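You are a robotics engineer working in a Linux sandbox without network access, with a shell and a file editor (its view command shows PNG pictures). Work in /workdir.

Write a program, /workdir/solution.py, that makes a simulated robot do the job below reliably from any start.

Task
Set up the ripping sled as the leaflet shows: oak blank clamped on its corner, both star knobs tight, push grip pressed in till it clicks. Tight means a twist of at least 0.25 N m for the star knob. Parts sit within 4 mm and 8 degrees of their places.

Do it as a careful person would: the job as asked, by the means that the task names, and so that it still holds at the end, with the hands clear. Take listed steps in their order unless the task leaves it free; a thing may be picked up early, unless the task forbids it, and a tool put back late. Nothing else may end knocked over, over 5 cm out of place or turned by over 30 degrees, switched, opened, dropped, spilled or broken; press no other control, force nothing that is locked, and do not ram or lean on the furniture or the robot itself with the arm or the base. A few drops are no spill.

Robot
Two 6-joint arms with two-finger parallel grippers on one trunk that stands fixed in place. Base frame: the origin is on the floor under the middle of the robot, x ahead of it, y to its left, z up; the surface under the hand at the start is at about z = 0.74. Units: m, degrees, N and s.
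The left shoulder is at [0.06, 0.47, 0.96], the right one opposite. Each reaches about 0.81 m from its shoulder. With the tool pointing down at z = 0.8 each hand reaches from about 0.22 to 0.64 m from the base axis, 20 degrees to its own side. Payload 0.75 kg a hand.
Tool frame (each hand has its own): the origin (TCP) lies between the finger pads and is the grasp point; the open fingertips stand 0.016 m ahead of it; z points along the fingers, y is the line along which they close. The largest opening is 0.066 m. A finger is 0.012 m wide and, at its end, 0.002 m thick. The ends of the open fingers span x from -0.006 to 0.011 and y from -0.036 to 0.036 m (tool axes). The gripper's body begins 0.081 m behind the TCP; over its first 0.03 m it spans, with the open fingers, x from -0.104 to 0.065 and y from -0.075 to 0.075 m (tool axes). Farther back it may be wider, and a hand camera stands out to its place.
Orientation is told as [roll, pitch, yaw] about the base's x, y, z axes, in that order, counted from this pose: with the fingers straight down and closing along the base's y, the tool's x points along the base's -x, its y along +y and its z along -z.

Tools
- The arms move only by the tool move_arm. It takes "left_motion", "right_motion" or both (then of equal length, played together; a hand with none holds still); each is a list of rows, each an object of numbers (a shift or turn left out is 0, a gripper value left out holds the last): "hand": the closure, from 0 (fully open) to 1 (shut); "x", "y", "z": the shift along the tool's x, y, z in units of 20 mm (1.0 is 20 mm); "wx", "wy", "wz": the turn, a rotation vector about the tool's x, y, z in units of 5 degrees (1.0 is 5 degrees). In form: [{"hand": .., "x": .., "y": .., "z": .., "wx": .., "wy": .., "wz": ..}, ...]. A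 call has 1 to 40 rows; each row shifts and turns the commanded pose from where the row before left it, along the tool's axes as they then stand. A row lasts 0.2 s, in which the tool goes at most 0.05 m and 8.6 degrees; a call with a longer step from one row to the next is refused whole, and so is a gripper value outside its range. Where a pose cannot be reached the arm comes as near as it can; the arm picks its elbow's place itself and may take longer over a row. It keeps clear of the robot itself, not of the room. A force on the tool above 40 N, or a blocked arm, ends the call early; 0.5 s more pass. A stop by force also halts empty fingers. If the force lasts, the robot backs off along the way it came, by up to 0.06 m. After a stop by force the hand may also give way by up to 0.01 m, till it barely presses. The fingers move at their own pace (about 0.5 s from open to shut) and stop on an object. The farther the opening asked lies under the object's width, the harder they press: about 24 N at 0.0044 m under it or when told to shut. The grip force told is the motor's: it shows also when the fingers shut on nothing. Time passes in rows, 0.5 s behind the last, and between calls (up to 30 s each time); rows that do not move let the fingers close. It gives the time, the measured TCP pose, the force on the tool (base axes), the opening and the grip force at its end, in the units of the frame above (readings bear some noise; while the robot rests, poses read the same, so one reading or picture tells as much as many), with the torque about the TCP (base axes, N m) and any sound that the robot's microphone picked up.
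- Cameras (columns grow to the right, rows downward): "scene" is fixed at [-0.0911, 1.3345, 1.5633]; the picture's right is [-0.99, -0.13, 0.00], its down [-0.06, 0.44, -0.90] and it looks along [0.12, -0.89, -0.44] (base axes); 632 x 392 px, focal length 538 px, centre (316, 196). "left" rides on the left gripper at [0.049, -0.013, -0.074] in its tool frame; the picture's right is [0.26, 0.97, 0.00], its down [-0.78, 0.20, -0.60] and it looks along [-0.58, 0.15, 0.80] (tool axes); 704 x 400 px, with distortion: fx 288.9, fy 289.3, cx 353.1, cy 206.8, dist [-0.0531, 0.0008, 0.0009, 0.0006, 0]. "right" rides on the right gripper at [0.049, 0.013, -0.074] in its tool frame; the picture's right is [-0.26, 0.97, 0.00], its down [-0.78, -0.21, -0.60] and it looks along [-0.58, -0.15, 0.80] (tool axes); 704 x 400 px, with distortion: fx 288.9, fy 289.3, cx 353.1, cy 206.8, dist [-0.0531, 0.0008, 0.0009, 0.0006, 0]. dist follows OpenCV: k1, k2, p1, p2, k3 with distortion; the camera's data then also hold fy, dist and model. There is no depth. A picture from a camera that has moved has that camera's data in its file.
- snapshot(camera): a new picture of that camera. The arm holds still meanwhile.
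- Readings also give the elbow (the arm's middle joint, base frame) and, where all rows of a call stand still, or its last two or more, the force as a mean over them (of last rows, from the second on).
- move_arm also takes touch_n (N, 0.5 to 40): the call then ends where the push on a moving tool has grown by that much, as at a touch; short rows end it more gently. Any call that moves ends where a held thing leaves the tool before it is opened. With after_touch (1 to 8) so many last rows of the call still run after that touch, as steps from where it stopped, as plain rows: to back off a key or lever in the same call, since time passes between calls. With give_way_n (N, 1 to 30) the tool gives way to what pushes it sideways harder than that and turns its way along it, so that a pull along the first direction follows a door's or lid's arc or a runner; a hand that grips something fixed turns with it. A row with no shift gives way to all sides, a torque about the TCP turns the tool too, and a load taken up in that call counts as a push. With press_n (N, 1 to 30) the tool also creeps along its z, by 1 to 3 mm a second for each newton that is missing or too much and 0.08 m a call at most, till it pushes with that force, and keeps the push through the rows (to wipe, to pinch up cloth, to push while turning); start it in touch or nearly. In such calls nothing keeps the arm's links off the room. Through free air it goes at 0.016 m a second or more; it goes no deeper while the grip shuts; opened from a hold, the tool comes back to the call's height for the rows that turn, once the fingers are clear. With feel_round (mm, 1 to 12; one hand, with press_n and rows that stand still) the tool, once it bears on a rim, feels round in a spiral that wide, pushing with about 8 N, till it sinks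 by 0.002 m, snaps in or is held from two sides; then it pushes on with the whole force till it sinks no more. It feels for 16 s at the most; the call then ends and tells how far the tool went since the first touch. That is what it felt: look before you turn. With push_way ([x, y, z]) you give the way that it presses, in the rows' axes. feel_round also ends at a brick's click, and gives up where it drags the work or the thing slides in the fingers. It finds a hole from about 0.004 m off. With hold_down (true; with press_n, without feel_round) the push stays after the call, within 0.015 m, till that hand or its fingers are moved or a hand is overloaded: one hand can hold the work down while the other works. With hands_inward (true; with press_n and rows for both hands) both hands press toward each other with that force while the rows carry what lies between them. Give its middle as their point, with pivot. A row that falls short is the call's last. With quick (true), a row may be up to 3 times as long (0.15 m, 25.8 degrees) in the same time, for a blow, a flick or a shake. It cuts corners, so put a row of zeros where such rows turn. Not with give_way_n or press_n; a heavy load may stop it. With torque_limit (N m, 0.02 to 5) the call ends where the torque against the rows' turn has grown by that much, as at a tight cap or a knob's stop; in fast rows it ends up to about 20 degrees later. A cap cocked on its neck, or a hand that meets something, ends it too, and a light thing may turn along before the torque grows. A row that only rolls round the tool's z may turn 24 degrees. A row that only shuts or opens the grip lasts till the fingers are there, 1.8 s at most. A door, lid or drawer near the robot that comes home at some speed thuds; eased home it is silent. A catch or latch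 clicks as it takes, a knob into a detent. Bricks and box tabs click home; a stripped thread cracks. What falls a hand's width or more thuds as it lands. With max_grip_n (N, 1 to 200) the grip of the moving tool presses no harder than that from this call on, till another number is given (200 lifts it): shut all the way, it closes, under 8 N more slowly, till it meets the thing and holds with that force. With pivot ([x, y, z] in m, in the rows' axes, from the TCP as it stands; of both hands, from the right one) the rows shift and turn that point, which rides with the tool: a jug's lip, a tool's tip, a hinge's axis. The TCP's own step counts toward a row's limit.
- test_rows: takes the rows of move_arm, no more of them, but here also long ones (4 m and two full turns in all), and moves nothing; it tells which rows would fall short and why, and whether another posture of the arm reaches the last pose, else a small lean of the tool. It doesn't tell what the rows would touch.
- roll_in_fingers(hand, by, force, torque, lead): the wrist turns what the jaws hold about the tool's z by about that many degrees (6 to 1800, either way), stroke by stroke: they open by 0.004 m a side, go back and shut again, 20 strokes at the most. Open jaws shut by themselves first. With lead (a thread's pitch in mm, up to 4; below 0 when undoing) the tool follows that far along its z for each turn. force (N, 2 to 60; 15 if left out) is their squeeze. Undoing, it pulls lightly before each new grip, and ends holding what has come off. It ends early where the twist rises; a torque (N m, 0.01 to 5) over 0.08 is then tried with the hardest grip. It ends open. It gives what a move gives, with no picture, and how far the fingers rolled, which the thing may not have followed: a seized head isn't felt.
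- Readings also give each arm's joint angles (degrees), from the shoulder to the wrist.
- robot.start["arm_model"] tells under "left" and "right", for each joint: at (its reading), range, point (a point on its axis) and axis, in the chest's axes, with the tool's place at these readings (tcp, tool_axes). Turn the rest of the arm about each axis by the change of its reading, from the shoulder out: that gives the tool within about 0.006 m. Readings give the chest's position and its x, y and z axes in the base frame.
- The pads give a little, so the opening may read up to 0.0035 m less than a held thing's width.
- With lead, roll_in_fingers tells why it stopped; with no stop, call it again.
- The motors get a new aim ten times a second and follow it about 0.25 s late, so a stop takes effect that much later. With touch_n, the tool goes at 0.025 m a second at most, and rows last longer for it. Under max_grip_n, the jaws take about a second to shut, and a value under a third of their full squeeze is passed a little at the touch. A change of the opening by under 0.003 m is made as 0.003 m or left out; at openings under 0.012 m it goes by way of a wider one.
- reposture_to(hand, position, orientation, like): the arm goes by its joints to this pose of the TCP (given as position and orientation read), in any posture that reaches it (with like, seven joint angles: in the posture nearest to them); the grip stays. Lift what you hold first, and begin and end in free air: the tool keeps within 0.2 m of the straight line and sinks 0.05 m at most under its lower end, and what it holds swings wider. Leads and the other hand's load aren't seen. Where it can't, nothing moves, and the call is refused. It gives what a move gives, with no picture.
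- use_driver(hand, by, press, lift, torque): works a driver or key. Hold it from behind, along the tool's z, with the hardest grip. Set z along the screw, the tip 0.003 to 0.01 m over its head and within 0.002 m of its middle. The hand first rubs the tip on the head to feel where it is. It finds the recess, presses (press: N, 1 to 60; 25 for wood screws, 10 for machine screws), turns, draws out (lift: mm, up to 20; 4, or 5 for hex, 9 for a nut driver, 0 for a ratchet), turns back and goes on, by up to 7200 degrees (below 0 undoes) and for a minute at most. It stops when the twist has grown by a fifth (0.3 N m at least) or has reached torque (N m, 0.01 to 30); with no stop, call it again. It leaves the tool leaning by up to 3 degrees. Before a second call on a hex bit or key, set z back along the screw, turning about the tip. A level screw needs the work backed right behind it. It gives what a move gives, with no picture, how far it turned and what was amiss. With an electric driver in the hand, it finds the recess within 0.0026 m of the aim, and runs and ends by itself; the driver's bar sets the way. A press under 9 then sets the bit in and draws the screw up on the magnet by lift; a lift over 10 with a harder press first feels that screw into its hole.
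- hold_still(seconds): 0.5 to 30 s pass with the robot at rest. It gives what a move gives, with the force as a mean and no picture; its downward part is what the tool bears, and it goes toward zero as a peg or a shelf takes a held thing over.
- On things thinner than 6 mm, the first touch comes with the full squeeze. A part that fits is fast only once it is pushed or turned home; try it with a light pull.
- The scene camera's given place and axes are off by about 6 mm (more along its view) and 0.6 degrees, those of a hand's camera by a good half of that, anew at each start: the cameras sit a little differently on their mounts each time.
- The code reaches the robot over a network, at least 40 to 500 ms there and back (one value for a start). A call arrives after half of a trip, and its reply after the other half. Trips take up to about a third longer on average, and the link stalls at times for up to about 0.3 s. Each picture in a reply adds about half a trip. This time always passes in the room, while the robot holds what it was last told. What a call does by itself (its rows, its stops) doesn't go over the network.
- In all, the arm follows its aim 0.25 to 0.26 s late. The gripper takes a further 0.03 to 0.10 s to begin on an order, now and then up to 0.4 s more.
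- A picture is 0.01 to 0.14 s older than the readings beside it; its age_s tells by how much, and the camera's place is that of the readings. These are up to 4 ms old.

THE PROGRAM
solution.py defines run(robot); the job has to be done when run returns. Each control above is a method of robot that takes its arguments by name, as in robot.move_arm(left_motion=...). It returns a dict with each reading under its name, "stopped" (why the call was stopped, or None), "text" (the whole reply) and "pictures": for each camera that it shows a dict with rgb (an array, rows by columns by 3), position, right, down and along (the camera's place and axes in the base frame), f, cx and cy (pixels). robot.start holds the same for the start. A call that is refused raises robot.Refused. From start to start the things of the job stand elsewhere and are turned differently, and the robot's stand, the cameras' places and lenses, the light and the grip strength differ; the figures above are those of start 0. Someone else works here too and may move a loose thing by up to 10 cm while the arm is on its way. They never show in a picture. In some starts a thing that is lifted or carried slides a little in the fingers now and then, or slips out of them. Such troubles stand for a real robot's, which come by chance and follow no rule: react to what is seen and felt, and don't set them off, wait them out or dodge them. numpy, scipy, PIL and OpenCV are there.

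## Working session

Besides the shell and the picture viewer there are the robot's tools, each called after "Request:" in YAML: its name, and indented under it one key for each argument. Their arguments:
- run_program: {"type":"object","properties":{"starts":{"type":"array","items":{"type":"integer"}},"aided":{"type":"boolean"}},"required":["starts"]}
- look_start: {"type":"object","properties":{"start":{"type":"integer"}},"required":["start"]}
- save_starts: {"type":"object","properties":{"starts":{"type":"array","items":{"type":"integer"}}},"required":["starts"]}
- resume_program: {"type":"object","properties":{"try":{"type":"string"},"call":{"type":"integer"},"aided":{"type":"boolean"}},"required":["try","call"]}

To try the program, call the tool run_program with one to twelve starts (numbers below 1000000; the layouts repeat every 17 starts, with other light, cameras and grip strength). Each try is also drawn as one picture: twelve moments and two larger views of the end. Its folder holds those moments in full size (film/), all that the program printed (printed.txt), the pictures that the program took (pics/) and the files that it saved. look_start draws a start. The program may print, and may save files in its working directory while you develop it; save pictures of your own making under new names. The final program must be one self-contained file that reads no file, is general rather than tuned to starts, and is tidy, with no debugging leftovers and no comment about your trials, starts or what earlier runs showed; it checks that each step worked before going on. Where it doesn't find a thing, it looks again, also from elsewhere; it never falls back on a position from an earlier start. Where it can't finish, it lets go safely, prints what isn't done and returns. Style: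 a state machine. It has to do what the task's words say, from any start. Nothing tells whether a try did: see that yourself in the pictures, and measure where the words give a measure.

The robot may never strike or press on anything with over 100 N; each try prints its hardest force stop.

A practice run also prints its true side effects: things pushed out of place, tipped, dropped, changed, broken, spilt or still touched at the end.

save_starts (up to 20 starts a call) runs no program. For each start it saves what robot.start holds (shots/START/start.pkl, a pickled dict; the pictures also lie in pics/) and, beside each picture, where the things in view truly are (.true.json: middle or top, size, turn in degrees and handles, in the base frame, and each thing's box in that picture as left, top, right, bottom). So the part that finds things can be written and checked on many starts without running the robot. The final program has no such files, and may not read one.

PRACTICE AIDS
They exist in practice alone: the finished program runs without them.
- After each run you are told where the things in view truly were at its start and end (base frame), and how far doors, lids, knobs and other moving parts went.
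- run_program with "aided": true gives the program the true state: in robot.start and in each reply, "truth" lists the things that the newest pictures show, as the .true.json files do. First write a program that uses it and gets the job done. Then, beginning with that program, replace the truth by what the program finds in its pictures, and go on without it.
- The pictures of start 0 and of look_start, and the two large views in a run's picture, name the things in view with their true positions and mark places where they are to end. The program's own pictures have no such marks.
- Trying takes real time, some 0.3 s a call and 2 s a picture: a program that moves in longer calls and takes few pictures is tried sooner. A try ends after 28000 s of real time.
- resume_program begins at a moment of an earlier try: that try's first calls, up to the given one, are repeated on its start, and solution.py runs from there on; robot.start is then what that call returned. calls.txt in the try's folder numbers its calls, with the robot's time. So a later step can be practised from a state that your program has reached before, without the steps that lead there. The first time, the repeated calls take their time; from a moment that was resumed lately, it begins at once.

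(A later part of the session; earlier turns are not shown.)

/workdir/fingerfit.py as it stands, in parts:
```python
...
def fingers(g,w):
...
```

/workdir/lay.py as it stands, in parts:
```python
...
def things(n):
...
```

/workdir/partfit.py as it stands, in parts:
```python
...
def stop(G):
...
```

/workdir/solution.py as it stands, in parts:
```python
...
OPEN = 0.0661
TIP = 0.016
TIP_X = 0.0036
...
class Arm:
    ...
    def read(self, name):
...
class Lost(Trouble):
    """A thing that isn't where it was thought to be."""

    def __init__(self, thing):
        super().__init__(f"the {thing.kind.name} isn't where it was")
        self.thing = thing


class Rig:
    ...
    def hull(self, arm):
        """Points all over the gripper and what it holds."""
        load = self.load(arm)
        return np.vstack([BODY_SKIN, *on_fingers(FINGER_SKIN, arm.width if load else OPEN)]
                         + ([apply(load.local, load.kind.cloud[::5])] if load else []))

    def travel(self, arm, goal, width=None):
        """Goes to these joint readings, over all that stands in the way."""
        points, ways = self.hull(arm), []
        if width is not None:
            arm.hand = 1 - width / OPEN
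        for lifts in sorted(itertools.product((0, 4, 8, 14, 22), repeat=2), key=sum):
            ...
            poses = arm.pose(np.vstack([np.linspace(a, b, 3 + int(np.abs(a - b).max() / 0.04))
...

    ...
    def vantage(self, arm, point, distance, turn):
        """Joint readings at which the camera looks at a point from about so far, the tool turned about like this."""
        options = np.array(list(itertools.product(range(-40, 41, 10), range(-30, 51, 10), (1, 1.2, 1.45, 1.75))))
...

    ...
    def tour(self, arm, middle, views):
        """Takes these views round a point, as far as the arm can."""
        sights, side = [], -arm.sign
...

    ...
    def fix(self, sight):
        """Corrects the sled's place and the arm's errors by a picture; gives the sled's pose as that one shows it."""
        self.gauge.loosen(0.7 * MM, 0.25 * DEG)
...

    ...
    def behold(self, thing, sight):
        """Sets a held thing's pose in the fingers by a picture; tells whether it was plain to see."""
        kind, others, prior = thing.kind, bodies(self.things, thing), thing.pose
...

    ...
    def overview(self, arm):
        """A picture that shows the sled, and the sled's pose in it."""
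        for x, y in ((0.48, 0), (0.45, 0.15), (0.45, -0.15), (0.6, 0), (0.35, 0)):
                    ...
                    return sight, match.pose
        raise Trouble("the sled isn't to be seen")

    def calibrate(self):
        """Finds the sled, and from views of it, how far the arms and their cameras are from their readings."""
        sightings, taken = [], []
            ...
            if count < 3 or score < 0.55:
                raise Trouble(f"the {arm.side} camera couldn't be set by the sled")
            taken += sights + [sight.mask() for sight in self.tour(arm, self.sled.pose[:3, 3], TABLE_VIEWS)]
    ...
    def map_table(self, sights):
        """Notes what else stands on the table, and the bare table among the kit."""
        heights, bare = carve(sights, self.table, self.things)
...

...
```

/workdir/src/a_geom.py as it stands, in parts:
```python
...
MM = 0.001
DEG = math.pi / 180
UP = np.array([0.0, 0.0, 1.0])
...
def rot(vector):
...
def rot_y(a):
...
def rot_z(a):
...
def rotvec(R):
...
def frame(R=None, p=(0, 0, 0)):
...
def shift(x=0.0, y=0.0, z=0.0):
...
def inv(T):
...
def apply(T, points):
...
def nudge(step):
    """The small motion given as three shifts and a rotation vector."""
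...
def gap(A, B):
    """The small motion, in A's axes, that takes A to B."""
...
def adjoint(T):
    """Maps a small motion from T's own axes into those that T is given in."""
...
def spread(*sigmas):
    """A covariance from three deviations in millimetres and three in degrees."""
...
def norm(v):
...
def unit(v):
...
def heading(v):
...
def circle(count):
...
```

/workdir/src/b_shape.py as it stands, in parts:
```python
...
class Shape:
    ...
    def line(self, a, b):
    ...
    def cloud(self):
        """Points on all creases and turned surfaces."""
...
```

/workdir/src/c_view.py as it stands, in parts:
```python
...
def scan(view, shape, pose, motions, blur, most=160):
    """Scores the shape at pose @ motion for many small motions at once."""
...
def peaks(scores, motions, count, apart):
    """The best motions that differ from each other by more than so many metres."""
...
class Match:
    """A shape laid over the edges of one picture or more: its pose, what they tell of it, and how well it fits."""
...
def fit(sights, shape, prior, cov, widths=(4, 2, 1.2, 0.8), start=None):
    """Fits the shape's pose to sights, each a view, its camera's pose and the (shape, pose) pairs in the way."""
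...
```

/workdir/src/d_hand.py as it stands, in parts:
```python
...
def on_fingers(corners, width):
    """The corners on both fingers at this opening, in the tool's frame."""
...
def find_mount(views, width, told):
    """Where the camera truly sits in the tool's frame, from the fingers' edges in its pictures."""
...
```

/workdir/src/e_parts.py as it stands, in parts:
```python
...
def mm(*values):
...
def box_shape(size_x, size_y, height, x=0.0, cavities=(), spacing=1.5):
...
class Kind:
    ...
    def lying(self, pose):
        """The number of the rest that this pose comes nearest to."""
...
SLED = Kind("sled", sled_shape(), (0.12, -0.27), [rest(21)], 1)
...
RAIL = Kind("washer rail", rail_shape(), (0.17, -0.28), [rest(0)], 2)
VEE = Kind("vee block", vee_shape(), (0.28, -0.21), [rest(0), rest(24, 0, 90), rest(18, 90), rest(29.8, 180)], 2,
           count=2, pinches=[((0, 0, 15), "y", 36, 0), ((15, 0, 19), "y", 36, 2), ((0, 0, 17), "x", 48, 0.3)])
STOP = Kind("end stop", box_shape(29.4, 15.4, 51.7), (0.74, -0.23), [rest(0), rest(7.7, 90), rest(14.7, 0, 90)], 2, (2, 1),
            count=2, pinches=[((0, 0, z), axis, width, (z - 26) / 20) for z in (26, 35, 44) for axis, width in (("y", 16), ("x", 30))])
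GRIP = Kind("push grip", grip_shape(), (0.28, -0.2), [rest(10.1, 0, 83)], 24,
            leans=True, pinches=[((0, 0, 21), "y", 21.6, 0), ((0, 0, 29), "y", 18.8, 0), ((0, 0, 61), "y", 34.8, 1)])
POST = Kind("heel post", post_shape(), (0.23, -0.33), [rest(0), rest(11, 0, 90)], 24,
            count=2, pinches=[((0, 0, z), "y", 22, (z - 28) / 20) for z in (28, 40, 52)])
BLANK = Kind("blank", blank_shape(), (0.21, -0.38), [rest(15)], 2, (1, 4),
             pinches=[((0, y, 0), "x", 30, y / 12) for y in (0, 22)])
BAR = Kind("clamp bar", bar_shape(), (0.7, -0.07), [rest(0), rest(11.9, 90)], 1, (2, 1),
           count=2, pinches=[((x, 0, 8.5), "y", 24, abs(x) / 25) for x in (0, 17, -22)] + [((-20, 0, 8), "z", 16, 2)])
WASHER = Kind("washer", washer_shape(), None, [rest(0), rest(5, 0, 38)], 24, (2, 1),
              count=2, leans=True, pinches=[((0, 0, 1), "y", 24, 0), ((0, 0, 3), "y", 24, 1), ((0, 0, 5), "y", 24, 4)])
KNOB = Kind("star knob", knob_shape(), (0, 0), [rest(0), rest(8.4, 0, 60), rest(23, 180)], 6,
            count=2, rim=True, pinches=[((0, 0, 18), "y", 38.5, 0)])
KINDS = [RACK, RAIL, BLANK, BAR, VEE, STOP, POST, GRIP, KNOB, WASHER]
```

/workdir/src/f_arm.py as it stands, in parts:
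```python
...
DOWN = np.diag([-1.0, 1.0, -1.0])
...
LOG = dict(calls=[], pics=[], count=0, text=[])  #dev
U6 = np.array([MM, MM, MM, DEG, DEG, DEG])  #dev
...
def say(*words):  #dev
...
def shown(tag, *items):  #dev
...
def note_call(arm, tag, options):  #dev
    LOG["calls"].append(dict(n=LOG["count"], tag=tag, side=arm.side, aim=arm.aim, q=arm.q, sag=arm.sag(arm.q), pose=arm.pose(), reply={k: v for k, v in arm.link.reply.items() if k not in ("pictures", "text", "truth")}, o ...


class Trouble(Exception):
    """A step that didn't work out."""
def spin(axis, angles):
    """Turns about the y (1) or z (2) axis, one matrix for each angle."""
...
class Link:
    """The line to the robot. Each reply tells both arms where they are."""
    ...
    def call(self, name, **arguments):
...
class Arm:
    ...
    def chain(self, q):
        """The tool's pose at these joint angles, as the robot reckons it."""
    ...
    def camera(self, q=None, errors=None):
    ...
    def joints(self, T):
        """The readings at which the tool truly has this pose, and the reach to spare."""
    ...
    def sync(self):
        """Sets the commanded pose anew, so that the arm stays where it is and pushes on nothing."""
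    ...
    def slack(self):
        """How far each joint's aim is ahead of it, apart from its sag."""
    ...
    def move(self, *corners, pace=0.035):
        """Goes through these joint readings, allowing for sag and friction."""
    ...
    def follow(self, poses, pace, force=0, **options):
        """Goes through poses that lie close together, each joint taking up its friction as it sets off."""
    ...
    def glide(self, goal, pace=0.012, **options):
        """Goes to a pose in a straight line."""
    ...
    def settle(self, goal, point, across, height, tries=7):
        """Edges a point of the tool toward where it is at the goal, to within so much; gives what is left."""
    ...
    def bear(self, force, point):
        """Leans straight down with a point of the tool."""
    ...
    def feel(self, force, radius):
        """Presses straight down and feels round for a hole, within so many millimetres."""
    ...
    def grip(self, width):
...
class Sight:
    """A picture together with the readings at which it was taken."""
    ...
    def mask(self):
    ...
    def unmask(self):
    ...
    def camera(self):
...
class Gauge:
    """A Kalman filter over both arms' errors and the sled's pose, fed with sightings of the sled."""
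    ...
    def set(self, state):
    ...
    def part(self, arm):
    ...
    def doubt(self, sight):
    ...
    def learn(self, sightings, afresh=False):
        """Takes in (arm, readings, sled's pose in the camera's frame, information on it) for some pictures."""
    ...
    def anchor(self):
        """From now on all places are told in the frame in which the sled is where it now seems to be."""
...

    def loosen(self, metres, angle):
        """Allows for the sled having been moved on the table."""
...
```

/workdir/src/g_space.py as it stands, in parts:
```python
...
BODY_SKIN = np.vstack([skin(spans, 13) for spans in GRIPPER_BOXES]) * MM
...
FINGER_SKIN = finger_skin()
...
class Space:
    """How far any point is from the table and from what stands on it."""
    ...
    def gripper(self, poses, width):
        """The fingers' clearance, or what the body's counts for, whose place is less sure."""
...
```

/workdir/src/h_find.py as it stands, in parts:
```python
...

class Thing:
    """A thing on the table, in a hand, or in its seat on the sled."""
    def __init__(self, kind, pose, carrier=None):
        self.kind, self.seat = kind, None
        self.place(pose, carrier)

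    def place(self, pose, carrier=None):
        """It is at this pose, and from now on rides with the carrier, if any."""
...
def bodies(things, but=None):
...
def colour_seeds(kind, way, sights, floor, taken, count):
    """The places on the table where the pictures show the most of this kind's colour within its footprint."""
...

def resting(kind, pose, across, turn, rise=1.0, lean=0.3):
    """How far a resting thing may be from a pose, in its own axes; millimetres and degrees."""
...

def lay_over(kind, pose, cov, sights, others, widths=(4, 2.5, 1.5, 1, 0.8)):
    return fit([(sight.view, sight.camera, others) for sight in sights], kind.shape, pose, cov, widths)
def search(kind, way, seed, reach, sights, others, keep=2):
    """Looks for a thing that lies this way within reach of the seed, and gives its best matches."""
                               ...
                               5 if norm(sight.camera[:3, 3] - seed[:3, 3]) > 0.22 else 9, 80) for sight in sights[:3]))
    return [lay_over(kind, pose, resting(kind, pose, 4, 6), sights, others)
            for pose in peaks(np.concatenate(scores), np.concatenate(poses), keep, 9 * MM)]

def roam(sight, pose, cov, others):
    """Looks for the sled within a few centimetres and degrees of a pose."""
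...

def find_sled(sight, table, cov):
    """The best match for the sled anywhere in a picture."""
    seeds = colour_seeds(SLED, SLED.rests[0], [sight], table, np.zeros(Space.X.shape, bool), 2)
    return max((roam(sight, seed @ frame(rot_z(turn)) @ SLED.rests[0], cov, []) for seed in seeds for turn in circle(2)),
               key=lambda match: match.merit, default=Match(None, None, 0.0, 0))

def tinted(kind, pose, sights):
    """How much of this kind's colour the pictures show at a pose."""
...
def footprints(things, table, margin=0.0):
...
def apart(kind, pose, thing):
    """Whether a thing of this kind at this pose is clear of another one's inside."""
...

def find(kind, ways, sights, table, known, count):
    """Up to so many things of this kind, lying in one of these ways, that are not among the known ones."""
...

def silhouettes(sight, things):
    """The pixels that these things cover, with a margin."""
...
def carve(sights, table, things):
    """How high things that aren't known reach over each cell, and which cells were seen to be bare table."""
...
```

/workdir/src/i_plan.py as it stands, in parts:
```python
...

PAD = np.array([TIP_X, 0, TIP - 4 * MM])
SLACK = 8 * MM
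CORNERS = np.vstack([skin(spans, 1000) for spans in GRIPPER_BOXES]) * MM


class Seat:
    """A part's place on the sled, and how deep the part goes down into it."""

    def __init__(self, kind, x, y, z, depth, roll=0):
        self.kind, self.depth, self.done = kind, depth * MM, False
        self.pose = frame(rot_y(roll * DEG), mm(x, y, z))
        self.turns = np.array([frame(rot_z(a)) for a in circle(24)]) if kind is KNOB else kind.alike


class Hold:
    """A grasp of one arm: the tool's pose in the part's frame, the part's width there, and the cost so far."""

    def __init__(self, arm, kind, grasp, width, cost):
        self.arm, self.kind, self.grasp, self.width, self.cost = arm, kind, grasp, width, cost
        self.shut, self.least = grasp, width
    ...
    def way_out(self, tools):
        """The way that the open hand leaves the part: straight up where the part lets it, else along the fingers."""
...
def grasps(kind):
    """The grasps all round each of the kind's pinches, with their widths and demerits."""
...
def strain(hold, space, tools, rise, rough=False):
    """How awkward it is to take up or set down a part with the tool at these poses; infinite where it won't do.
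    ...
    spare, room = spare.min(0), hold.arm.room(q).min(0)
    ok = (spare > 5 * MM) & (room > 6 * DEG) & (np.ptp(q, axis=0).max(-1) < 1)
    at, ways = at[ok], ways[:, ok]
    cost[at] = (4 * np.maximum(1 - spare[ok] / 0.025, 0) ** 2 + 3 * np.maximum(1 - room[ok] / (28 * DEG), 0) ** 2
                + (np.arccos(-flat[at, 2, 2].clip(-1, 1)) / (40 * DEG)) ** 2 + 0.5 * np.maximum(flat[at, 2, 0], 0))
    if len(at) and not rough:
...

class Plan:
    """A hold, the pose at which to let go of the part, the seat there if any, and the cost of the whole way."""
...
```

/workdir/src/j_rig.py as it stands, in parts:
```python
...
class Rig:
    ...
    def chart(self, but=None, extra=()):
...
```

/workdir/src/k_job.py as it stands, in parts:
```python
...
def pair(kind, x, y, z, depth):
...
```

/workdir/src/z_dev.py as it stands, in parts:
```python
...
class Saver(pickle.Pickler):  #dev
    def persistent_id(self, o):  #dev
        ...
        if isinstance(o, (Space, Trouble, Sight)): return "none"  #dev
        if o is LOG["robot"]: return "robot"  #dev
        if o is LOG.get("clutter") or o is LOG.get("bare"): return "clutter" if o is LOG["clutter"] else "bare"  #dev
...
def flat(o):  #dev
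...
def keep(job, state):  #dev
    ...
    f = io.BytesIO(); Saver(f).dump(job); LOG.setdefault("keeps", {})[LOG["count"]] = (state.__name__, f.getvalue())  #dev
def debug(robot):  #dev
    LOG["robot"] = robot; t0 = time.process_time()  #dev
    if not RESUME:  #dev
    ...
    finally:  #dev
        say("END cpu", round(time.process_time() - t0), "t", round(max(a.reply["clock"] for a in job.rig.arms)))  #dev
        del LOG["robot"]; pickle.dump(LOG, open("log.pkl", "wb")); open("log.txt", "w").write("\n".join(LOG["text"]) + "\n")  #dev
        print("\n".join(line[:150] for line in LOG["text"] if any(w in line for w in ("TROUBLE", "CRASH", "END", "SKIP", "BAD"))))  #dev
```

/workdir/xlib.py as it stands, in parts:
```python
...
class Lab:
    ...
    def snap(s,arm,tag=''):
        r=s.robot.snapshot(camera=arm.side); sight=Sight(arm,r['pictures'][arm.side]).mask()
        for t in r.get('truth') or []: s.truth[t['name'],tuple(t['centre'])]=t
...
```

```bash
cd /workdir && python - <<'EOF'
def sub(path, old, new, count=1):
    s=open(path).read(); assert s.count(old)>=1, (path, old); open(path,'w').write(s.replace(old,new,count))
def between(path,a,b,new):
    s=open(path).read(); i=s.index(a); j=s.index(b,i) if b else len(s); open(path,'w').write(s[:i]+new+s[j:])
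P='src/h_find.py'
sub(P,'''        self.kind, self.seat = kind, None
        self.place''','''        self.kind = kind
        self.place''')
sub(P,'''def lay_over(kind''','''def squared(kind, pose, table):
    """The nearest pose in which a thing rests squarely on the table, the rail or the sled; None if it is far from any."""
    way = kind.rests[kind.lying(pose)]
    ups = (way @ kind.alike)[:, 2, :3] @ pose[:3, :3].T
    up, middle = ups[ups[:, 2].argmax()], apply(pose, kind.middle)
    heights = table + apply(way, kind.middle)[2] + mm(0, 12, 21)
    height = heights[np.abs(heights - middle[2]).argmin()]
    if up[2] < math.cos(9 * DEG) or abs(height - middle[2]) > 4.5 * MM:
        return None
    return frame(rot(np.cross(up, UP)) @ pose[:3, :3], [*middle[:2], height]) @ shift(*-kind.middle)


def lay_over(kind''')
between(P,'def resting(','def squared(','''def resting(kind, pose, across, turn, rise, lean):
    """How far a resting thing may be from a pose, in its own axes; millimetres and degrees."""
    change = adjoint(inv(pose) @ shift(*apply(pose, kind.middle)))
    return change @ spread(across, across, rise, lean, lean, turn) @ change.T


''')
sub(P,'resting(kind, pose, 4, 6), sights, others)','resting(kind, pose, 4, 6, *((3, 7) if kind.leans else (1, 0.3))), sights, others)')
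between(P,'def roam(','def find_sled','''def roam(sight, pose, cov, others, reach=42):
    """Looks for the sled within so many millimetres, and some degrees, of a pose."""
    steps, heights = np.linspace(-reach, reach, 15), (-20, 0, 20) if cov[2, 2] > (3 * MM) ** 2 else (0,)
    motions = np.array([frame(rot_z(a * DEG), mm(x, y, z)) for a in steps[3:-3] / 2 for x in steps for y in steps for z in heights])
    scores = scan(sight.view, SLED.shape, inv(sight.camera) @ pose, motions, 13)
    return max((fit([(sight.view, sight.camera, others)], SLED.shape, pose, cov, (8, 5, 3, 2, 1.2, 0.8, 0.8), pose @ motion)
                for motion in peaks(scores, motions, 4, reach / 5 * MM)), key=lambda match: match.merit, default=NO_MATCH)


''')
sub(P,'default=Match(None, None, 0.0, 0))','default=NO_MATCH)')
sub(P,'''class Thing:''','''NO_MATCH = Match(np.eye(4), np.zeros((6, 6)), 0.0, 0)


class Thing:''')
between(P,'def find(kind','def silhouettes','''def seeds_for(kind, ways, sights, table, known, count):
    """Where to look for things of a kind that lie in one of these ways: each a way, a spot and the reach round it."""
    if kind.tint is None:
        return [(way, thing.pose @ shift(x, 0, 12 * MM - 1.4 * way[2, 3]), 24 * MM)
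                for way in ways for thing in known if thing.kind is RAIL for x in mm(-24, 24)]
    taken = footprints(known, table)
    return [(way, seed, 12 * MM) for way in ways
            for seed in colour_seeds(kind, way, sights, table, taken, count + (3 if kind.radius > 0.045 else 11))]


def find(kind, seeds, sights, known, count, least=0.46):
    """Up to so many things of this kind near the seeds that are not among the known ones."""
    others, found = bodies(known), []
    matches = [match for way, seed, reach in seeds for match in search(kind, way, seed, reach, sights, others)]
    for match in sorted(matches, key=lambda match: -match.merit):
        if (len(found) < count and match.merit > least and all(apart(kind, match.pose, thing) for thing in known + found)
                and (kind.tint is None or tinted(kind, match.pose, sights) > (0.4 if any(kind.tint) else 0.15))):
            found.append(Thing(kind, match.pose))
            say("found", kind.name, match.merit, found[-1].middle / MM, "lying", kind.lying(match.pose))  #dev
    return found


''')
# ---- planner
P='src/i_plan.py'
sub(P,'PAD = np.array([TIP_X, 0, TIP - 4 * MM])\n','')
between(P,'class Seat:','class Hold:','''class Seat:
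    """A part's place on the sled, the part in it, if any, and whether all is done there.

    depth: how far down the part goes into it; ease: the height at which the hand lets go; sweep: through how many
    of the part's equal turns the hand has to turn it after that.
    """

    def __init__(self, kind, x, y, z, depth, ease=2, sweep=0, roll=0):
        self.kind, self.depth, self.ease, self.sweep = kind, depth * MM, ease * MM, sweep
        self.pose = frame(rot_y(roll * DEG), mm(x, y, z))
        self.thing, self.done = None, False


''')
sub(P,'''    ok = (spare > 5 * MM) & (room > 6 * DEG)''','''    ok = (spare > 5 * MM) & (room > 10 * DEG)''')
sub(P,'''                + (np.arccos(-flat[at, 2, 2].clip(-1, 1)) / (40 * DEG)) ** 2 + 0.5 * np.maximum(flat[at, 2, 0], 0))''',
'''                + (np.arccos(-flat[at, 2, 2].clip(-1, 1)) / (32 * DEG)) ** 2 + np.maximum(0.8 + flat[at, 2, :3] @ GAZE, 0))''')
sub(P,'SLACK = 8 * MM\n','SLACK = 8 * MM\nGAZE = unit([-0.55, 0, 1])\n')
between(P,'class Plan:',None,'''def throughout(costs, count):
    """For each entry along the last axis, the worst of it and the next so many, going round."""
    return np.max([np.roll(costs, -k, -1) for k in range(count + 1)], 0)


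class Plan:
    """A part, its hold, the pose at which to let go of it, the seat there if any, and the cost of the whole way."""

    def __init__(self, thing=None, hold=None, target=None, seat=None, cost=np.inf):
        self.thing, self.hold, self.target, self.seat, self.cost = thing, hold, target, seat, cost


def cheapest(plans):
    return min(plans, key=lambda plan: plan.cost, default=Plan())


class Planner:
    """Plans a part's way to a seat: at once if one hand can do it, else by a stop on the way."""

    LIFT = 0.045

    def __init__(self, arms, space, sled, thing):
        self.arms, self.space, self.sled, self.thing, self.kind = arms, space, sled, thing, thing.kind

    def reach(self, hold, poses, seat=None, rough=False):
        """For each pose of the part: the hold's cost with the strain there, and the best of the equal turns."""
        turns = self.kind.as_good[::-1]
        costs = strain(hold, self.space, poses[:, None] @ turns @ hold.grasp,
                       seat.depth - seat.ease + 0.02 if seat else self.LIFT, rough)
        costs = throughout(costs, seat.sweep if seat else 0)
        return hold.cost + costs.min(1), turns[costs.argmin(1)]

    def over(self, seat):
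        return shift(z=seat.ease) @ self.sled @ seat.pose

    def holds(self, seat=None, shunned=()):
        """All ways to take the part where it is, or to hold it in a seat; those like one that failed cost more."""
        pose, found = self.over(seat) if seat else self.thing.pose, []
        for arm in self.arms:
            for grasp, width, demerit in grasps(self.kind):
                (cost,), (turn,) = self.reach(Hold(arm, self.kind, grasp, width, demerit), pose[None], seat)
                if cost < np.inf:
                    found.append(Hold(arm, self.kind, turn @ grasp, width, cost))
        found = found or seat or self.skewed()
        for hold, failed in itertools.product(found, shunned):
            hold.cost += 2.0 * (norm(gap(pose @ hold.grasp, failed) / [1, 1, 1, 30, 30, 30]) < 0.012)
        return sorted(found, key=lambda hold: hold.cost)

    def skewed(self):
        """Ways to take a part that is hard to reach with the fingers askew to its faces."""
        pose, found = self.thing.pose, []
        for grasp, width, demerit in grasps(self.kind):
            tools = pose @ self.kind.alike @ grasp
            for tool in tools[(tools[:, 2, 2] < -0.5) & (np.abs(tools[:, 2, 1]) < 0.13)]:
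                pad, level = shift(*apply(tool, PAD)), unit(np.cross(tool[:3, 1], UP))
                for yaw, lean in itertools.product(np.radians([-32, -22, -11, 0, 11, 22, 32]), np.radians([-10, 0, 10])):
                    askew = pad @ frame(rot_z(yaw) @ rot(lean * level)) @ inv(pad) @ tool
                    across = apply(inv(askew) @ pose, self.kind.cloud)
                    wide = max(2 * np.abs(across[np.abs(across[:, 0] - TIP_X) < 7 * MM, 1]).max(initial=0), width)
                    for arm in self.arms:
                        hold = Hold(arm, self.kind, inv(pose) @ askew, wide, demerit + 6 * abs(yaw) + 12 * abs(lean))
                        hold.widest, hold.shut, hold.least = True, inv(pose) @ tool, width
                        hold.cost += strain(hold, self.space, askew, self.LIFT)
                        if hold.cost < np.inf and wide < OPEN - SLACK:
                            found.append(hold)
        return found

    def direct(self, holds, seat):
        best = Plan()
        for hold in holds:
            if hold.cost < best.cost:
                (cost,), (turn,) = self.reach(hold, self.over(seat)[None], seat)
                if cost < best.cost:
                    best = Plan(self.thing, hold, self.sled @ seat.pose @ turn, seat, cost)
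        return best

    def stops(self):
        """The poses in which the part could be set down on free spots of the table, and their demerits."""
        cells = tuple(np.argwhere(self.space.open[::10, ::10] > 0.016).T * 10)
        spots = np.array([shift(x, y, self.space.table) for x, y in zip(Space.X[cells], Space.Y[cells])]).reshape(-1, 1, 4, 4)
        poses, demerits = [], []
        for number, way in enumerate(self.kind.rests[:1 if self.kind in (WASHER, KNOB) else 3]):
            upright = abs(way[2, 2]) > 0.99
            yaws = [0] if upright and len(self.kind.as_good) >= 24 else circle(24)[:24 // (self.kind.turns if upright else 1)]
            turned = np.array([frame(rot_z(yaw)) @ shift(*-apply(way, self.kind.middle)[:2]) @ way for yaw in yaws])
            placed = (spots @ turned).reshape(-1, 4, 4)
            room = self.space.room(placed, self.kind.cloud[::9])
            poses.append(placed[room > 10 * MM])
            demerits.append(3 * np.maximum(1 - room[room > 10 * MM] / 0.035, 0) + 2 * number
                            + (4 if self.kind in (POST, WASHER) else 0))
        return np.vstack(poses), np.concatenate(demerits)

    def indirect(self, holds, seat):
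        """The best way by a stop on the table; failing that, a stop that eases the way."""
        ends, (poses, demerits) = self.holds(seat)[:24], self.stops()
        if not holds or not len(poses):
            return Plan()
        detour = 25 + 8 * np.array([self.kind.lying(pose) for pose in poses]) + 40 * np.max(
            [np.linalg.norm(poses[:, :3, 3] - arm.shoulder, axis=1) for arm in self.arms], 0)

        def costs(chosen, rough):
            down = [self.reach(hold, poses[chosen], rough=rough) for hold in holds[:24]]
            onward = [self.reach(hold, poses[chosen], rough=rough)[0] for hold in ends]
            return np.array([cost for cost, _ in down]) + np.min(onward + [detour[chosen]], 0) + demerits[chosen] + 2, down

        order, best = np.argsort(costs(np.arange(len(poses)), True)[0].min(0)), Plan()
        for chosen in (order[:30], order[30:200:5], order[200:2000:50]):
            if len(chosen) and best.cost > 15:
                total, down = costs(chosen, False)
                h, k = np.unravel_index(total.argmin(), total.shape)
                best = cheapest([best, Plan(self.thing, holds[h], poses[chosen[k]] @ down[h][1][k], None, total[h, k])])
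        return best

    def way(self, holds, seat):
        plan = self.direct(holds, seat)
        return plan if plan.cost < 7 else cheapest([plan, self.indirect(holds, seat)])

    def stroke(self, seat):
        """The hold with which to start the best clockwise stroke round a knob in its seat, and the stroke's angle."""
        pose, turns = self.sled @ seat.pose, np.array([frame(rot_z(-a)) for a in circle(36)])
        strokes = []
        for arm in self.arms:
            for grasp, width, _ in grasps(self.kind):
                costs = strain(Hold(arm, self.kind, grasp, width, 0), self.space, pose @ turns @ grasp, 0.02)
                for count in (4, 6, 9, 12, 15, 18, 24):
                    worst = throughout(costs, count) + 40 / count
                    strokes.append((Hold(arm, self.kind, turns[worst.argmin()] @ grasp, width, worst.min()), count * 10 * DEG))
        return min(strokes, key=lambda stroke: stroke[0].cost)


class Foreman:
    """Settles which part is moved next, and where to."""

    def __init__(self, rig, steps):
        self.rig, self.steps = rig, steps
        self.shunned, self.prospects = [], {}

    def loose(self, kind):
        seated = [seat.thing for step in self.steps for seat in step]
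        return [thing for thing in self.rig.things if thing.kind is kind and thing not in seated]

    def planner(self, thing, gone=(), ghosts=()):
        """A planner for a thing, as if some things were gone and some seats were filled."""
        sled = self.rig.sled.pose
        space = self.rig.chart([thing, *gone], [(seat.kind.shape, sled @ seat.pose) for seat in ghosts])
        return Planner(self.rig.arms, space, sled, thing)

    def before(self, step):
        return [seat for earlier in self.steps[:self.steps.index(step)] for seat in earlier if not seat.thing]

    def rescue(self):
        """A plan to move a later part now, if the parts that come before it would put it out of reach."""
        for step in self.steps:
            ghosts = self.before(step)
            for thing in self.loose(step[0].kind) if ghosts else ():
                if thing not in self.prospects:
                    holds = self.planner(thing, [other for seat in ghosts for other in self.loose(seat.kind)], ghosts).holds()
                    self.prospects[thing] = holds[0].cost if holds else np.inf
                holds = self.planner(thing).holds(shunned=self.shunned) if self.prospects[thing] > 8 else []
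                if holds and holds[0].cost < self.prospects[thing] - 3:
                    planner = self.planner(thing, ghosts=ghosts)
                    plan = cheapest(planner.indirect(holds, seat) for seat in step)
                    if plan.hold:
                        say("rescue", thing.kind.name, float(self.prospects[thing]), float(holds[0].cost))  #dev
                        del self.prospects[thing]
                        return plan
        return None

    def deliver(self, seats):
        """The plan that best gets a loose part on its way to one of these seats, with an eye to its twin."""
        plans = {}
        for thing in self.loose(seats[0].kind):
            planner = self.planner(thing)
            holds = planner.holds(shunned=self.shunned)
            plans.update({(thing, seat): (planner, holds, planner.direct(holds, seat)) for seat in seats})

        def cost(pair):
            rest = sum(min(plans[other][2].cost, 12) for other in plans if not set(other) & set(pair))
            far = norm(pair[0].middle - apply(self.rig.sled.pose, pair[1].pose[:3, 3]))
            return min(plans[pair][2].cost, 12) + 0.99 * rest + 0.01 * far

        for thing, seat in sorted(plans, key=cost):
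            planner, holds, _ = plans[thing, seat]
            plan = planner.way(holds, seat)
            if plan.hold:
                return plan
        return None

    def unblock(self, kind):
        """A plan to move a later part that keeps the hands from one of this kind."""
        for thing in self.loose(kind):
            neighbours = [(other, step) for step in self.steps for other in self.loose(step[0].kind) if other is not thing]
            for other, step in sorted(neighbours, key=lambda pair: norm(pair[0].middle - thing.middle))[:5]:
                holds = self.planner(thing, [other]).holds()
                if holds:
                    hand = [(box_shape(200, 200, 3), shift(*(thing.pose @ holds[0].grasp)[:2, 3], self.rig.table))]
                    planner = Planner(self.rig.arms, self.rig.chart([other], hand), self.rig.sled.pose, other)
                    plan = planner.indirect(self.planner(other).holds(shunned=self.shunned), step[0])
                    if plan.hold:
                        return plan
        return None
''')
sub(P,"        found = found or seat or self.skewed()\n","        if not found and not seat:\n            found = self.skewed()\n")
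EOF
```

```text
(no output)
```

```bash
cd /workdir && python - <<'EOF'
def sub(path, old, new, count=1):
    s=open(path).read(); assert s.count(old)>=1, (path, old); open(path,'w').write(s.replace(old,new,count))
sub('src/i_plan.py','''                    holds = self.planner(thing, [other for seat in ghosts for other in self.loose(seat.kind)], ghosts).holds()
''','''                    gone = [other for seat in ghosts for other in self.loose(seat.kind)]
                    holds = self.planner(thing, gone, ghosts + step[:2 * len(step) - 2]).holds()
''')
sub('src/i_plan.py','''                    if plan.hold:
                        say("rescue"''','''                    if plan.cost < 20 + self.prospects[thing]:
                        say("rescue"''')
EOF
rm src/k_job.py
cat > src/j_rig.py <<'EOF'
from i_plan import *


# ---------------------------------------------------------------- the robot at the table

TABLE = 0.74
LOOK = unit([0, -0.42, 1])
# Views for the left arm: the spot from a middle, the camera's distance, and the tool's swing, tilt and roll.
SLED_VIEWS = [(0, 0, 0.3, 0, 0, 0), (0, 0, 0.24, 30, 15, -60), (0, 0, 0.24, -30, 15, 60), (0, 0, 0.22, 0, 35, 0),
              (0, 0, 0.27, 0, 10, 100)]
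TABLE_VIEWS = [(-0.18, 0.04, 0.32, 0, 0, -45), (-0.22, 0.2, 0.32, 0, -20, -20), (-0.17, 0.33, 0.32, 0, -10, 10),
               (0, 0.3, 0.32, 0, 0, 60), (0.02, 0.36, 0.32, 0, 25, 0), (0.18, 0.36, 0.32, 0, 15, 0),
               (0.18, 0.2, 0.32, 30, 15, -30), (0.17, 0, 0.32, 0, 20, -30)]
NEAR_VIEWS = [(0, 0, 0.3, 0, 0, -70), (0, 0, 0.27, 0, 10, 0), (0, 0, 0.3, 0, 0, 70)]


class Lost(Trouble):
    """A thing that isn't where it was thought to be."""

    def __init__(self, thing):
        super().__init__(f"the {thing.kind.name} isn't where it was")
        self.thing = thing


def upright(turn):
    """The tool's turn with its tilt taken out."""
    axis = np.cross(turn[:, 2], -UP)
    return rot(unit(axis) * math.atan2(norm(axis), -turn[2, 2])) @ turn


class Rig:
    """Both arms and what they know of the table: how they get about, and how they look at things."""

    def __init__(self, robot):
        self.link = Link(robot)
        self.arms = self.link.arms
        self.table, self.gauge, self.sled, self.things = TABLE, None, None, []
        self.clutter = np.full(Space.X.shape, 0.18, np.float32)
        self.bare = np.zeros(Space.X.shape, bool)
        self.remap()

    # ------------------------------------------------------------ getting about

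    def chart(self, but=(), extra=()):
        standing = [thing for thing in self.things if thing.carrier not in self.arms and thing not in but]
        return Space(self.table, self.clutter, self.bare, bodies(standing) + list(extra))

    def remap(self, *but):
        self.space = self.chart(but)

    def load(self, arm):
        return next((thing for thing in self.things if thing.carrier is arm), None)

    def hull(self, arm):
        """Points all over the gripper and what it holds."""
        load = self.load(arm)
        return np.vstack([BODY_SKIN, *on_fingers(FINGER_SKIN, arm.width if load else OPEN)]
                         + ([apply(load.local, load.kind.cloud[::5])] if load else []))

    def travel(self, arm, goal, width=None):
        """Goes to these joint readings, over all that stands in the way."""
        points, ways = self.hull(arm), []
        if width is not None:
            arm.hand = 1 - width / OPEN
        for lifts in sorted(itertools.product((0, 4, 8, 14, 22), repeat=2), key=sum):
            corners = [arm.q] + [q - [0, lift * DEG, 0, 0, 0, 0] for q, lift in zip((arm.q, goal), lifts) if lift] + [goal]
            poses = arm.pose(np.vstack([np.linspace(a, b, 3 + int(np.abs(a - b).max() / 0.04))
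                                        for a, b in zip(corners, corners[1:])]))
            height = (poses[:, 2, :3] @ points.T).min(1) + poses[:, 2, 3] - self.table
            clear = np.minimum(self.space.clear(poses, points), height - 0.06)
            along = np.r_[0, np.cumsum(np.linalg.norm(np.diff(poses[:, :3] @ [0.08, 0, 0, 1], axis=0), axis=1))]
            need = np.minimum(np.minimum(clear[0] + 0.3 * along, clear[-1] + 0.3 * (along[-1] - along)), 0.03)
            ways.append(((clear - need).min() - sum(lifts) * 0.05 * MM, corners))
            if (clear - need).min() > -3 * MM:
                break
        if max(way[0] for way in ways) < -6 * MM: say("   tight travel", max(way[0] for way in ways) / MM)  #dev
        arm.move(*max(ways, key=lambda way: way[0])[1][1:])

    def park(self, arm):
        goal = arm.joints(frame(rot_z(-0.3 * arm.sign) @ DOWN, arm.shoulder + [0.27, 0.02 * arm.sign, 0.09]))[0]
        if np.abs(goal - arm.q).max() > 0.12:
            self.travel(arm, goal)

    def use(self, arm):
        """Readies one arm for work, and gets the other out of its way."""
        self.remap()
        self.park(self.arms[1 - self.arms.index(arm)])
        arm.sync()

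    def vantage(self, arm, point, distance, turn):
        """Joint readings at which the camera looks at a point from about so far, the tool turned about like this."""
        options = np.array(list(itertools.product(range(-40, 41, 10), range(-30, 51, 10), (1, 1.2, 1.45, 1.75))))
        outward = rot_z(heading(point - arm.shoulder))
        poses = np.tile(np.eye(4), (len(options), 1, 1))
        poses[:, :3, :3] = outward @ spin(1, -options[:, 1] * DEG) @ outward.T @ spin(2, options[:, 0] * DEG) @ turn
        ahead = arm.seat[:3, 3] + distance * options[:, 2:] * (arm.seat[:3, :3] @ LOOK)
        poses[:, :3, 3] = point - (poses[:, :3, :3] @ ahead[..., None])[..., 0]
        q, spare = arm.joints(poses)
        fine = (spare > 0.01) & (arm.room(q) > 8 * DEG) & (self.space.clear(poses, self.hull(arm)) > 0.018)
        cost = (((options - [0, 0, 1]) / [20, 10, 0.12]) ** 2).sum(1)
        return q[fine][cost[fine].argmin()] if fine.any() else None

    # ------------------------------------------------------------ looking

    def look(self, arm):
        picture = self.link.call("snapshot", camera=arm.side)["pictures"][arm.side]
        LOG["pics"].append(dict(n=LOG["count"], side=arm.side, q=arm.q, w=arm.width, cam=arm.camera(), seat=arm.seat, tool=arm.pose(), truth=self.link.reply.get("truth"), tag="", items=[], things=[(t.kind.name, t.pose) for t in self.things], jpg=cv2.imencode(".jpg", np.asarray(picture["rgb"])[..., ::-1], [cv2.IMWRITE_JPEG_QUALITY, 96, cv2.IMWRITE_JPEG_SAMPLING_FACTOR, cv2.IMWRITE_JPEG_SAMPLING_FACTOR_444])[1], meta={k: v for k, v in picture.items() if k != "rgb"}))  #dev
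        return Sight(arm, picture).mask()

    def tour(self, arm, middle, views, spin_by=0):
        """Takes these views round a point, as far as the arm can."""
        sights, side = [], -arm.sign
        for x, y, distance, swing, tilt, roll in views:
            point = middle + [x, side * y, 0]
            turn = rot_z(heading(point - arm.shoulder) + side * swing * DEG) @ rot_y(-tilt * DEG) @ DOWN
            q = self.vantage(arm, point, distance, turn @ rot_z(side * (roll + spin_by) * DEG))
            if q is not None:
                self.travel(arm, q, None if self.load(arm) else OPEN)
                sights.append(self.look(arm))
        return sights

    def view(self, arm, thing, turn):
        """Pictures of a resting thing from close by: of its middle, or of both ends of a long one."""
        sights, half = [], thing.kind.cloud[:, 1].max() * thing.pose[:3, 1] * 0.8
        for point in [thing.middle + half, thing.middle - half] if thing.kind is BLANK else [thing.middle]:
            q = self.vantage(arm, point, 0.165, upright(turn))
            if q is not None:
                self.travel(arm, q, OPEN)
                sights.insert(0, self.look(arm))
        sights = sights or self.tour(arm, thing.middle, NEAR_VIEWS[1:2])
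        if not sights:
            raise Trouble(f"there is no way to look at the {thing.kind.name}")
        return sights

    def lock(self, sight, reach):
        """The sled's match in a picture, within so many millimetres of its place; None if it isn't plain to see."""
        cov, others, pose = 4 * self.gauge.doubt(sight), bodies(self.things, self.sled), self.sled.pose
        match = fit([(sight.view, sight.camera, others)], SLED.shape, pose, cov, (5, 3, 2, 1.2, 0.8, 0.8))
        if reach and match.count > 20 and (match.score < 0.7 or cov[3, 3] > DEG ** 2):
            wide = roam(sight, pose, cov + spread(5, 5, 0, 0, 0, 3), others, reach)
            say("   roamed", match.score, "->", wide.score, wide.count, gap(pose, wide.pose) / U6)  #dev
            match = wide if wide.merit > max(match.merit + 0.04, 0.5) else match
        say("   sled", match.score, match.count, gap(pose, match.pose) / U6)  #dev
        return match if match.score > 0.55 and match.count > 24 else None

    def fix(self, sight, reach=0):
        """Corrects the sled's place and the arm's errors by a picture; gives the sled's pose as that one shows it."""
        self.gauge.loosen(0.5 * MM, 0.2 * DEG)
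        match = self.lock(sight, reach)
        if match is None:
            return None
        shown("fix", (SLED, match.pose))  #dev
        moved = gap(self.sled.pose, match.pose)
        if norm(moved[:2]) > 3 * MM or abs(moved[5]) > DEG:
            self.gauge.loosen(norm(moved[:2]), abs(moved[5]))
        seen = inv(sight.camera) @ match.pose
        self.gauge.learn([(sight.arm, sight.q, seen, match.info)])
        return sight.camera @ seen

    def regain(self, arm):
        """Finds the sled again from farther off."""
        for view in NEAR_VIEWS:
            for sight in self.tour(arm, self.sled.pose[:3, 3], [view]):
                if self.fix(sight, 42) is not None:
                    return self.remap()
                match = find_sled(sight, self.table, spread(20, 20, 1, 0.3, 0.3, 8))
                if match.score > 0.6 and match.count > 150:
                    self.gauge.move(match.pose)
                    self.fix(sight)
                    return self.remap()
        raise Trouble("the sled isn't to be seen")

    def locate(self, thing, sights):
        """Sets a resting thing's pose by pictures from close by, the newest first."""
        kind, others, widths = thing.kind, bodies(self.things, thing), (6, 4, 2, 1.2, 0.8)
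        square = squared(kind, thing.pose, self.table)
        prior = thing.pose if square is None else square
        shifts = np.array([shift(x, y) for x in np.arange(-9, 10, 3) * MM for y in np.arange(-9, 10, 3) * MM])
        scores = scan(sights[0].view, kind.shape, inv(sights[0].camera) @ prior, inv(prior) @ shifts @ prior, 9)
        starts, match = [prior] + peaks(scores, shifts @ prior, 2, 4 * MM), NO_MATCH
        if square is not None:
            match = best(lay_over(kind, start, resting(kind, start, 3, 4, 0.5, 0.2), sights, others, widths) for start in starts)
        if kind.leans or match.score < 0.66:
            askew = best(lay_over(kind, start, resting(kind, start, 3, 4, 3, 6), sights, others, widths)
                         for start in starts + [thing.pose])
            say("   askew", match.score, askew.score, gap(prior, askew.pose) / U6)  #dev
            match = askew if askew.merit > match.merit + 0.04 else match
        say("   locate", kind.name, match.score, match.count, gap(prior, match.pose) / U6)  #dev
        shown("locate", (kind, match.pose))  #dev
        if match.merit < 0.45:
            raise Lost(thing)
        thing.place(match.pose, thing.carrier)

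    def behold(self, thing, sight):
        """Sets a held thing's pose in the fingers by a picture; tells whether it was plain to see."""
        kind, others, prior = thing.kind, bodies(self.things, thing), thing.pose
        pad = inv(thing.local) @ shift(*PAD)
        cov = adjoint(pad) @ spread(1.2, 0.6, 1.2, 2, 5, 2) @ adjoint(pad).T
        slides = np.array([pad @ frame(rot_y(a * DEG), mm(x, 0, z)) @ inv(pad)
                           for a in range(-42, 43, 6) for x in range(-12, 13, 3) for z in range(-9, 13, 3)])
        scores = scan(sight.view, kind.shape, inv(sight.camera) @ prior, slides, 11, 100)
        matches = [lay_over(kind, prior @ slide, cov, [sight], others, (6, 4, 2, 1.2, 0.8, 0.8))
                   for slide in [np.eye(4)] + peaks(scores, slides, 3, 4 * MM)]
        match = max(matches, key=lambda match: match.merit + 0.06 * (match is matches[0]))
        say("   behold", kind.name, match.score, match.count, gap(prior @ pad, match.pose @ pad) / U6, [round(m.merit, 2) for m in matches])  #dev
        shown("behold", (kind, match.pose))  #dev
        if match.merit > 0.42:
            thing.place(match.pose, thing.carrier)
        return match.merit > 0.42

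    def is_seated(self, arm, thing, seated):
        """Looks at a part that was let go in its seat, which is given in the sled's frame, and notes where it truly is."""
        sights = self.view(arm, thing, arm.pose()[:3, :3])
        if self.fix(sights[0], 21) is None:
            self.regain(arm)
        kind, goal, others = thing.kind, self.sled.pose @ seated, bodies(self.things, thing)
        snug = lay_over(kind, goal, resting(kind, goal, 0.7, 2, 0.3, 0.5), sights, others, (3, 2, 1.2, 0.8))
        free = best(lay_over(kind, start, spread(2, 2, 2, 4, 4, 4), sights, others, (6, 4, 2, 1.2, 0.8))
                    for start in (goal, thing.pose, shift(z=8 * MM) @ goal))
        say("   SEATED?", kind.name, snug.score, snug.count, gap(goal, snug.pose) / U6, "free", free.score, gap(goal, free.pose) / U6)  #dev
        fine = [match for match in (snug, free) if match.merit > max(0.42, free.merit - 0.1)
                and norm(gap(goal, match.pose)[:3]) < 3.2 * MM and norm(gap(goal, match.pose)[3:]) < 7 * DEG]
        shown("seated", (kind, (fine + [free])[0].pose))  #dev
        if not fine and free.merit < 0.45:
            raise Lost(thing)
        thing.place(*((fine[0].pose, self.gauge) if fine else (free.pose,)))
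        return bool(fine)

    # ------------------------------------------------------------ looking round

    def overview(self, arm):
        """A picture that shows the sled, and the sled's pose in it."""
        for x, y in ((0.48, 0), (0.45, 0.15), (0.45, -0.15), (0.6, 0), (0.35, 0)):
            for sight in self.tour(arm, np.array([x, y, self.table]), [(0, 0, 0.39, 0, 0, -45)]):
                match = find_sled(sight, self.table, spread(20, 20, 15, 4, 4, 8))
                if match.score > 0.66 and match.count > 250:
                    return sight, match.pose
        raise Trouble("the sled isn't to be seen")

    def calibrate(self):
        """Finds the sled, and from views of it, how far the arms and their cameras are from their readings."""
        sightings, taken = [], []
        for arm in self.arms:
            self.use(arm)
            first, pose = self.overview(arm)
            if arm is self.arms[0]:
                level = frame(rot_z(heading(pose[:3, 0])), [*pose[:2, 3], self.table]) @ SLED.rests[0]
                self.gauge = Gauge(self.arms, level)
                self.sled = Thing(SLED, level, self.gauge)
                self.things = [self.sled]
                self.clutter[np.hypot(Space.X - level[0, 3], Space.Y - level[1, 3]) < 0.33] = 0.1
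                self.remap()
            sights = [first] + self.tour(arm, self.sled.pose[:3, 3], SLED_VIEWS)
            arm.seat, score = find_mount([sight.unmask().view for sight in sights[:3]], arm.width, arm.seat)
            say("mount", arm.side, score)  #dev
            count = 0
            for sight in sights:
                match = self.lock(sight.mask(), 42)
                if match and match.score > 0.68 and match.count > 60:
                    sightings.append((arm, sight.q, inv(sight.camera) @ match.pose, match.info))
                    self.gauge.learn(sightings, afresh=True)
                    count += 1
            if count < 3 or score < 0.55:
                raise Trouble(f"the {arm.side} camera couldn't be set by the sled")
            taken += sights + self.tour(arm, self.sled.pose[:3, 3], TABLE_VIEWS)
        for sight in taken:
            match = self.lock(sight, 0) if all(sight.q is not q for _, q, _, _ in sightings) else None
            if match and match.score > 0.72 and match.count > 150:
                sightings.append((sight.arm, sight.q, inv(sight.camera) @ match.pose, match.info))
        self.gauge.learn(sightings, afresh=True)
        self.gauge.anchor()
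        self.table = (self.sled.pose @ inv(SLED.rests[0]))[2, 3]
        say("errors", [arm.errors[5:11] / DEG for arm in self.arms], "sled", self.sled.pose[:3, 3] / MM)  #dev
        return taken

    def lacking(self, kind):
        return kind.count - sum(thing.kind is kind for thing in self.things)

    def take_stock(self, sights):
        """Adds the things that these pictures show on the table and that aren't known yet."""
        for kind in KINDS:
            for ways in (kind.rests[:2 if kind is WASHER else 1], kind.rests[1:]):
                if self.lacking(kind):
                    seeds = seeds_for(kind, ways, sights, self.table, self.things, self.lacking(kind))
                    self.add(find(kind, seeds, sights, self.things, self.lacking(kind)))

    def add(self, found):
        self.things += found
        self.clutter[footprints(found, self.table, 0.015)] = 0

    def map_table(self, sights):
        """Notes what else stands on the table, and the bare table among the kit."""
        heights, bare = carve(sights, self.table, self.things)
        self.clutter = heights * ~(footprints(self.things, self.table, 0.012) & (heights < 0.03))
        among = np.zeros(heights.shape, np.uint8)
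        corners = np.argwhere(footprints(self.things, self.table, 0.008))[:, ::-1].astype(np.int32)
        cv2.fillConvexPoly(among, cv2.convexHull(corners), 1)
        self.bare = (bare | footprints(self.things[1:], self.table, 0.012)) & (cv2.dilate(among, np.ones((13, 13))) > 0)
        self.remap()

    def comb(self, kind, spot, sights):
        """Looks by its outline alone for a thing of this kind round a spot, on the table and on the sled."""
        seeds = []
        for x, y in itertools.product(np.arange(-1, 2) if kind is not WASHER else np.arange(-2, 3), repeat=2):
            at = np.r_[spot[:2] + 0.05 * np.array([x, y]), self.table]
            inside = (np.abs(apply(inv(self.sled.pose), at)[:2]) - mm(65, 150)).max()
            seeds += [(way, shift(*at[:2], self.table + floor), 24 * MM) for way in kind.rests[:1 if kind is WASHER else 4]
                      for floor in [0] * int(inside > -0.025) + [21 * MM] * int(inside < 0.025)]
        self.add(find(kind, seeds, sights, self.things, 1, 0.54))

    def seek(self, kind, spot, rounds):
        """Looks for a missing thing round the spot where it was last, and then all over the table."""
        sights, middle = [], self.sled.pose[:3, 3] if spot is None else np.r_[spot[:2], self.table]
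        near, far = sorted(self.arms, key=lambda arm: norm(arm.shoulder - middle))
        for arm, point, views in ((near, middle, NEAR_VIEWS), (far, middle, NEAR_VIEWS[1:2]),
                                  (near, self.sled.pose[:3, 3], TABLE_VIEWS), (far, self.sled.pose[:3, 3], TABLE_VIEWS)):
            self.use(arm)
            sights += self.tour(arm, point, views, (0, 35, -35)[rounds % 3])
            count = self.lacking(kind)
            self.take_stock(sights)
            if self.lacking(kind) == count and point is middle:
                self.comb(kind, middle, sights)
            if self.lacking(kind) < count:
                return True
        return False
EOF
cat > src/k_hands.py <<'EOF'
from j_rig import *


# ---------------------------------------------------------------- handling

PITCH = 1.25 * MM


class Hands(Rig):
    """The motions that the job is made of."""

    def opening(self, hold, tool, most):
        """The widest opening, up to so much over the part's width, at which the hand can come and go."""
        poses = np.array([shift(*hold.way_out(tool) * way) @ tool for way in mm(0, 10, 22, 35)])
        widths = np.minimum(hold.width + np.arange(most, SLACK - MM, -4 * MM), OPEN)
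        return max(widths, key=lambda width: min(self.space.gripper(poses, width).min(), 4 * MM))

    def approach(self, thing, hold, tool, sights=None):
        """Brings the open fingers to just short of a part, by a last look if there are earlier ones."""
        arm, around = hold.arm, self.chart([thing])
        whole, self.space = self.space, around
        width, out = self.opening(hold, tool, 24 * MM), hold.way_out(tool)
        above = max((apply(thing.pose, thing.kind.cloud) - apply(tool, PAD)) @ UP) if out[2] == 1 else 0.02
        self.space = whole
        self.travel(arm, arm.joints(shift(*out * (above + 0.022)) @ tool)[0], width)
        arm.glide(shift(*out * 0.018) @ tool)
        self.space = around
        if sights:
            self.locate(thing, [self.look(arm)] + sights)
            tool = thing.pose @ hold.grasp
        arm.glide(shift(*out * MM) @ tool, 0.006)
        return tool

    def take(self, thing, hold, insist):
        """Takes a thing up; tells False, with nothing touched, if the hold doesn't suit the way it turns out to lie."""
        arm, planned = hold.arm, thing.pose @ hold.grasp
        self.use(arm)
        sights = self.view(arm, thing, planned[:3, :3])
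        self.locate(thing, sights)
        tool = thing.pose @ hold.grasp
        before, now = strain(hold, self.chart([thing]), np.array([planned, tool]), Planner.LIFT)
        if now > before + 2 and not insist:
            return False
        tool = self.approach(thing, hold, tool, sights)
        left = arm.settle(tool, PAD, MM, 1.3 * MM)
        say("   settled", left / MM, "opening", arm.width / MM)  #dev
        if thing.kind is WASHER and apply(thing.pose, WASHER.cloud)[:, 2].max() < self.table + 5 * MM:
            arm.bear(2, PAD)
        self.grasp(thing, hold)
        thing.place(self.in_fingers(thing, hold), arm)
        hold.width = hold.least
        arm.glide(shift(z=Planner.LIFT) @ arm.pose())
        self.check_grip(thing, hold)
        return True

    def grasp(self, thing, hold):
        arm = hold.arm
        arm.grip(0)
        say("   grip", arm.width / MM, "of", hold.least / MM, "tool moved", gap(thing.pose @ hold.grasp, arm.pose()) / U6)  #dev
        if not hold.least - 4.5 * MM < arm.width < hold.width + 4 * MM:
            self.withdraw(hold)
            raise Trouble(f"the fingers missed the {thing.kind.name}")

    def in_fingers(self, thing, hold):
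        """A thing's pose once the fingers have squared it up between them."""
        pad = hold.arm.pose() @ shift(*PAD)
        off = gap(pad, thing.pose @ hold.grasp @ shift(*PAD)) * [1, 0, 1, 0, 1, 0]
        return pad @ nudge(off) @ inv(hold.shut @ shift(*PAD))

    def check_grip(self, thing, hold):
        if hold.arm.width < max(hold.width - 12 * MM, 4 * MM):
            raise Lost(thing)

    def release(self, hold):
        hold.arm.sync()
        hold.arm.grip(self.opening(hold, hold.arm.pose(), 12 * MM))

    def withdraw(self, hold):
        """Opens the fingers and takes them off the part."""
        self.release(hold)
        tool = hold.arm.pose()
        hold.arm.glide(shift(*hold.way_out(tool) * 0.035) @ tool, 0.01)
        self.remap()

    def hover(self, thing, hold, pose):
        """Brings a held part high over a pose, and looks how it sits in the fingers."""
        arm = hold.arm
        q, spare = arm.joints(np.array([shift(z=z) @ pose @ inv(thing.local) for z in mm(55, 40, 20)]))
        self.travel(arm, q[np.argmax(np.r_[spare[:-1] > 6 * MM, True])])
        self.check_grip(thing, hold)
        sight = self.look(arm)
        self.behold(thing, sight)
        return sight

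    def lower(self, thing, goal, floor):
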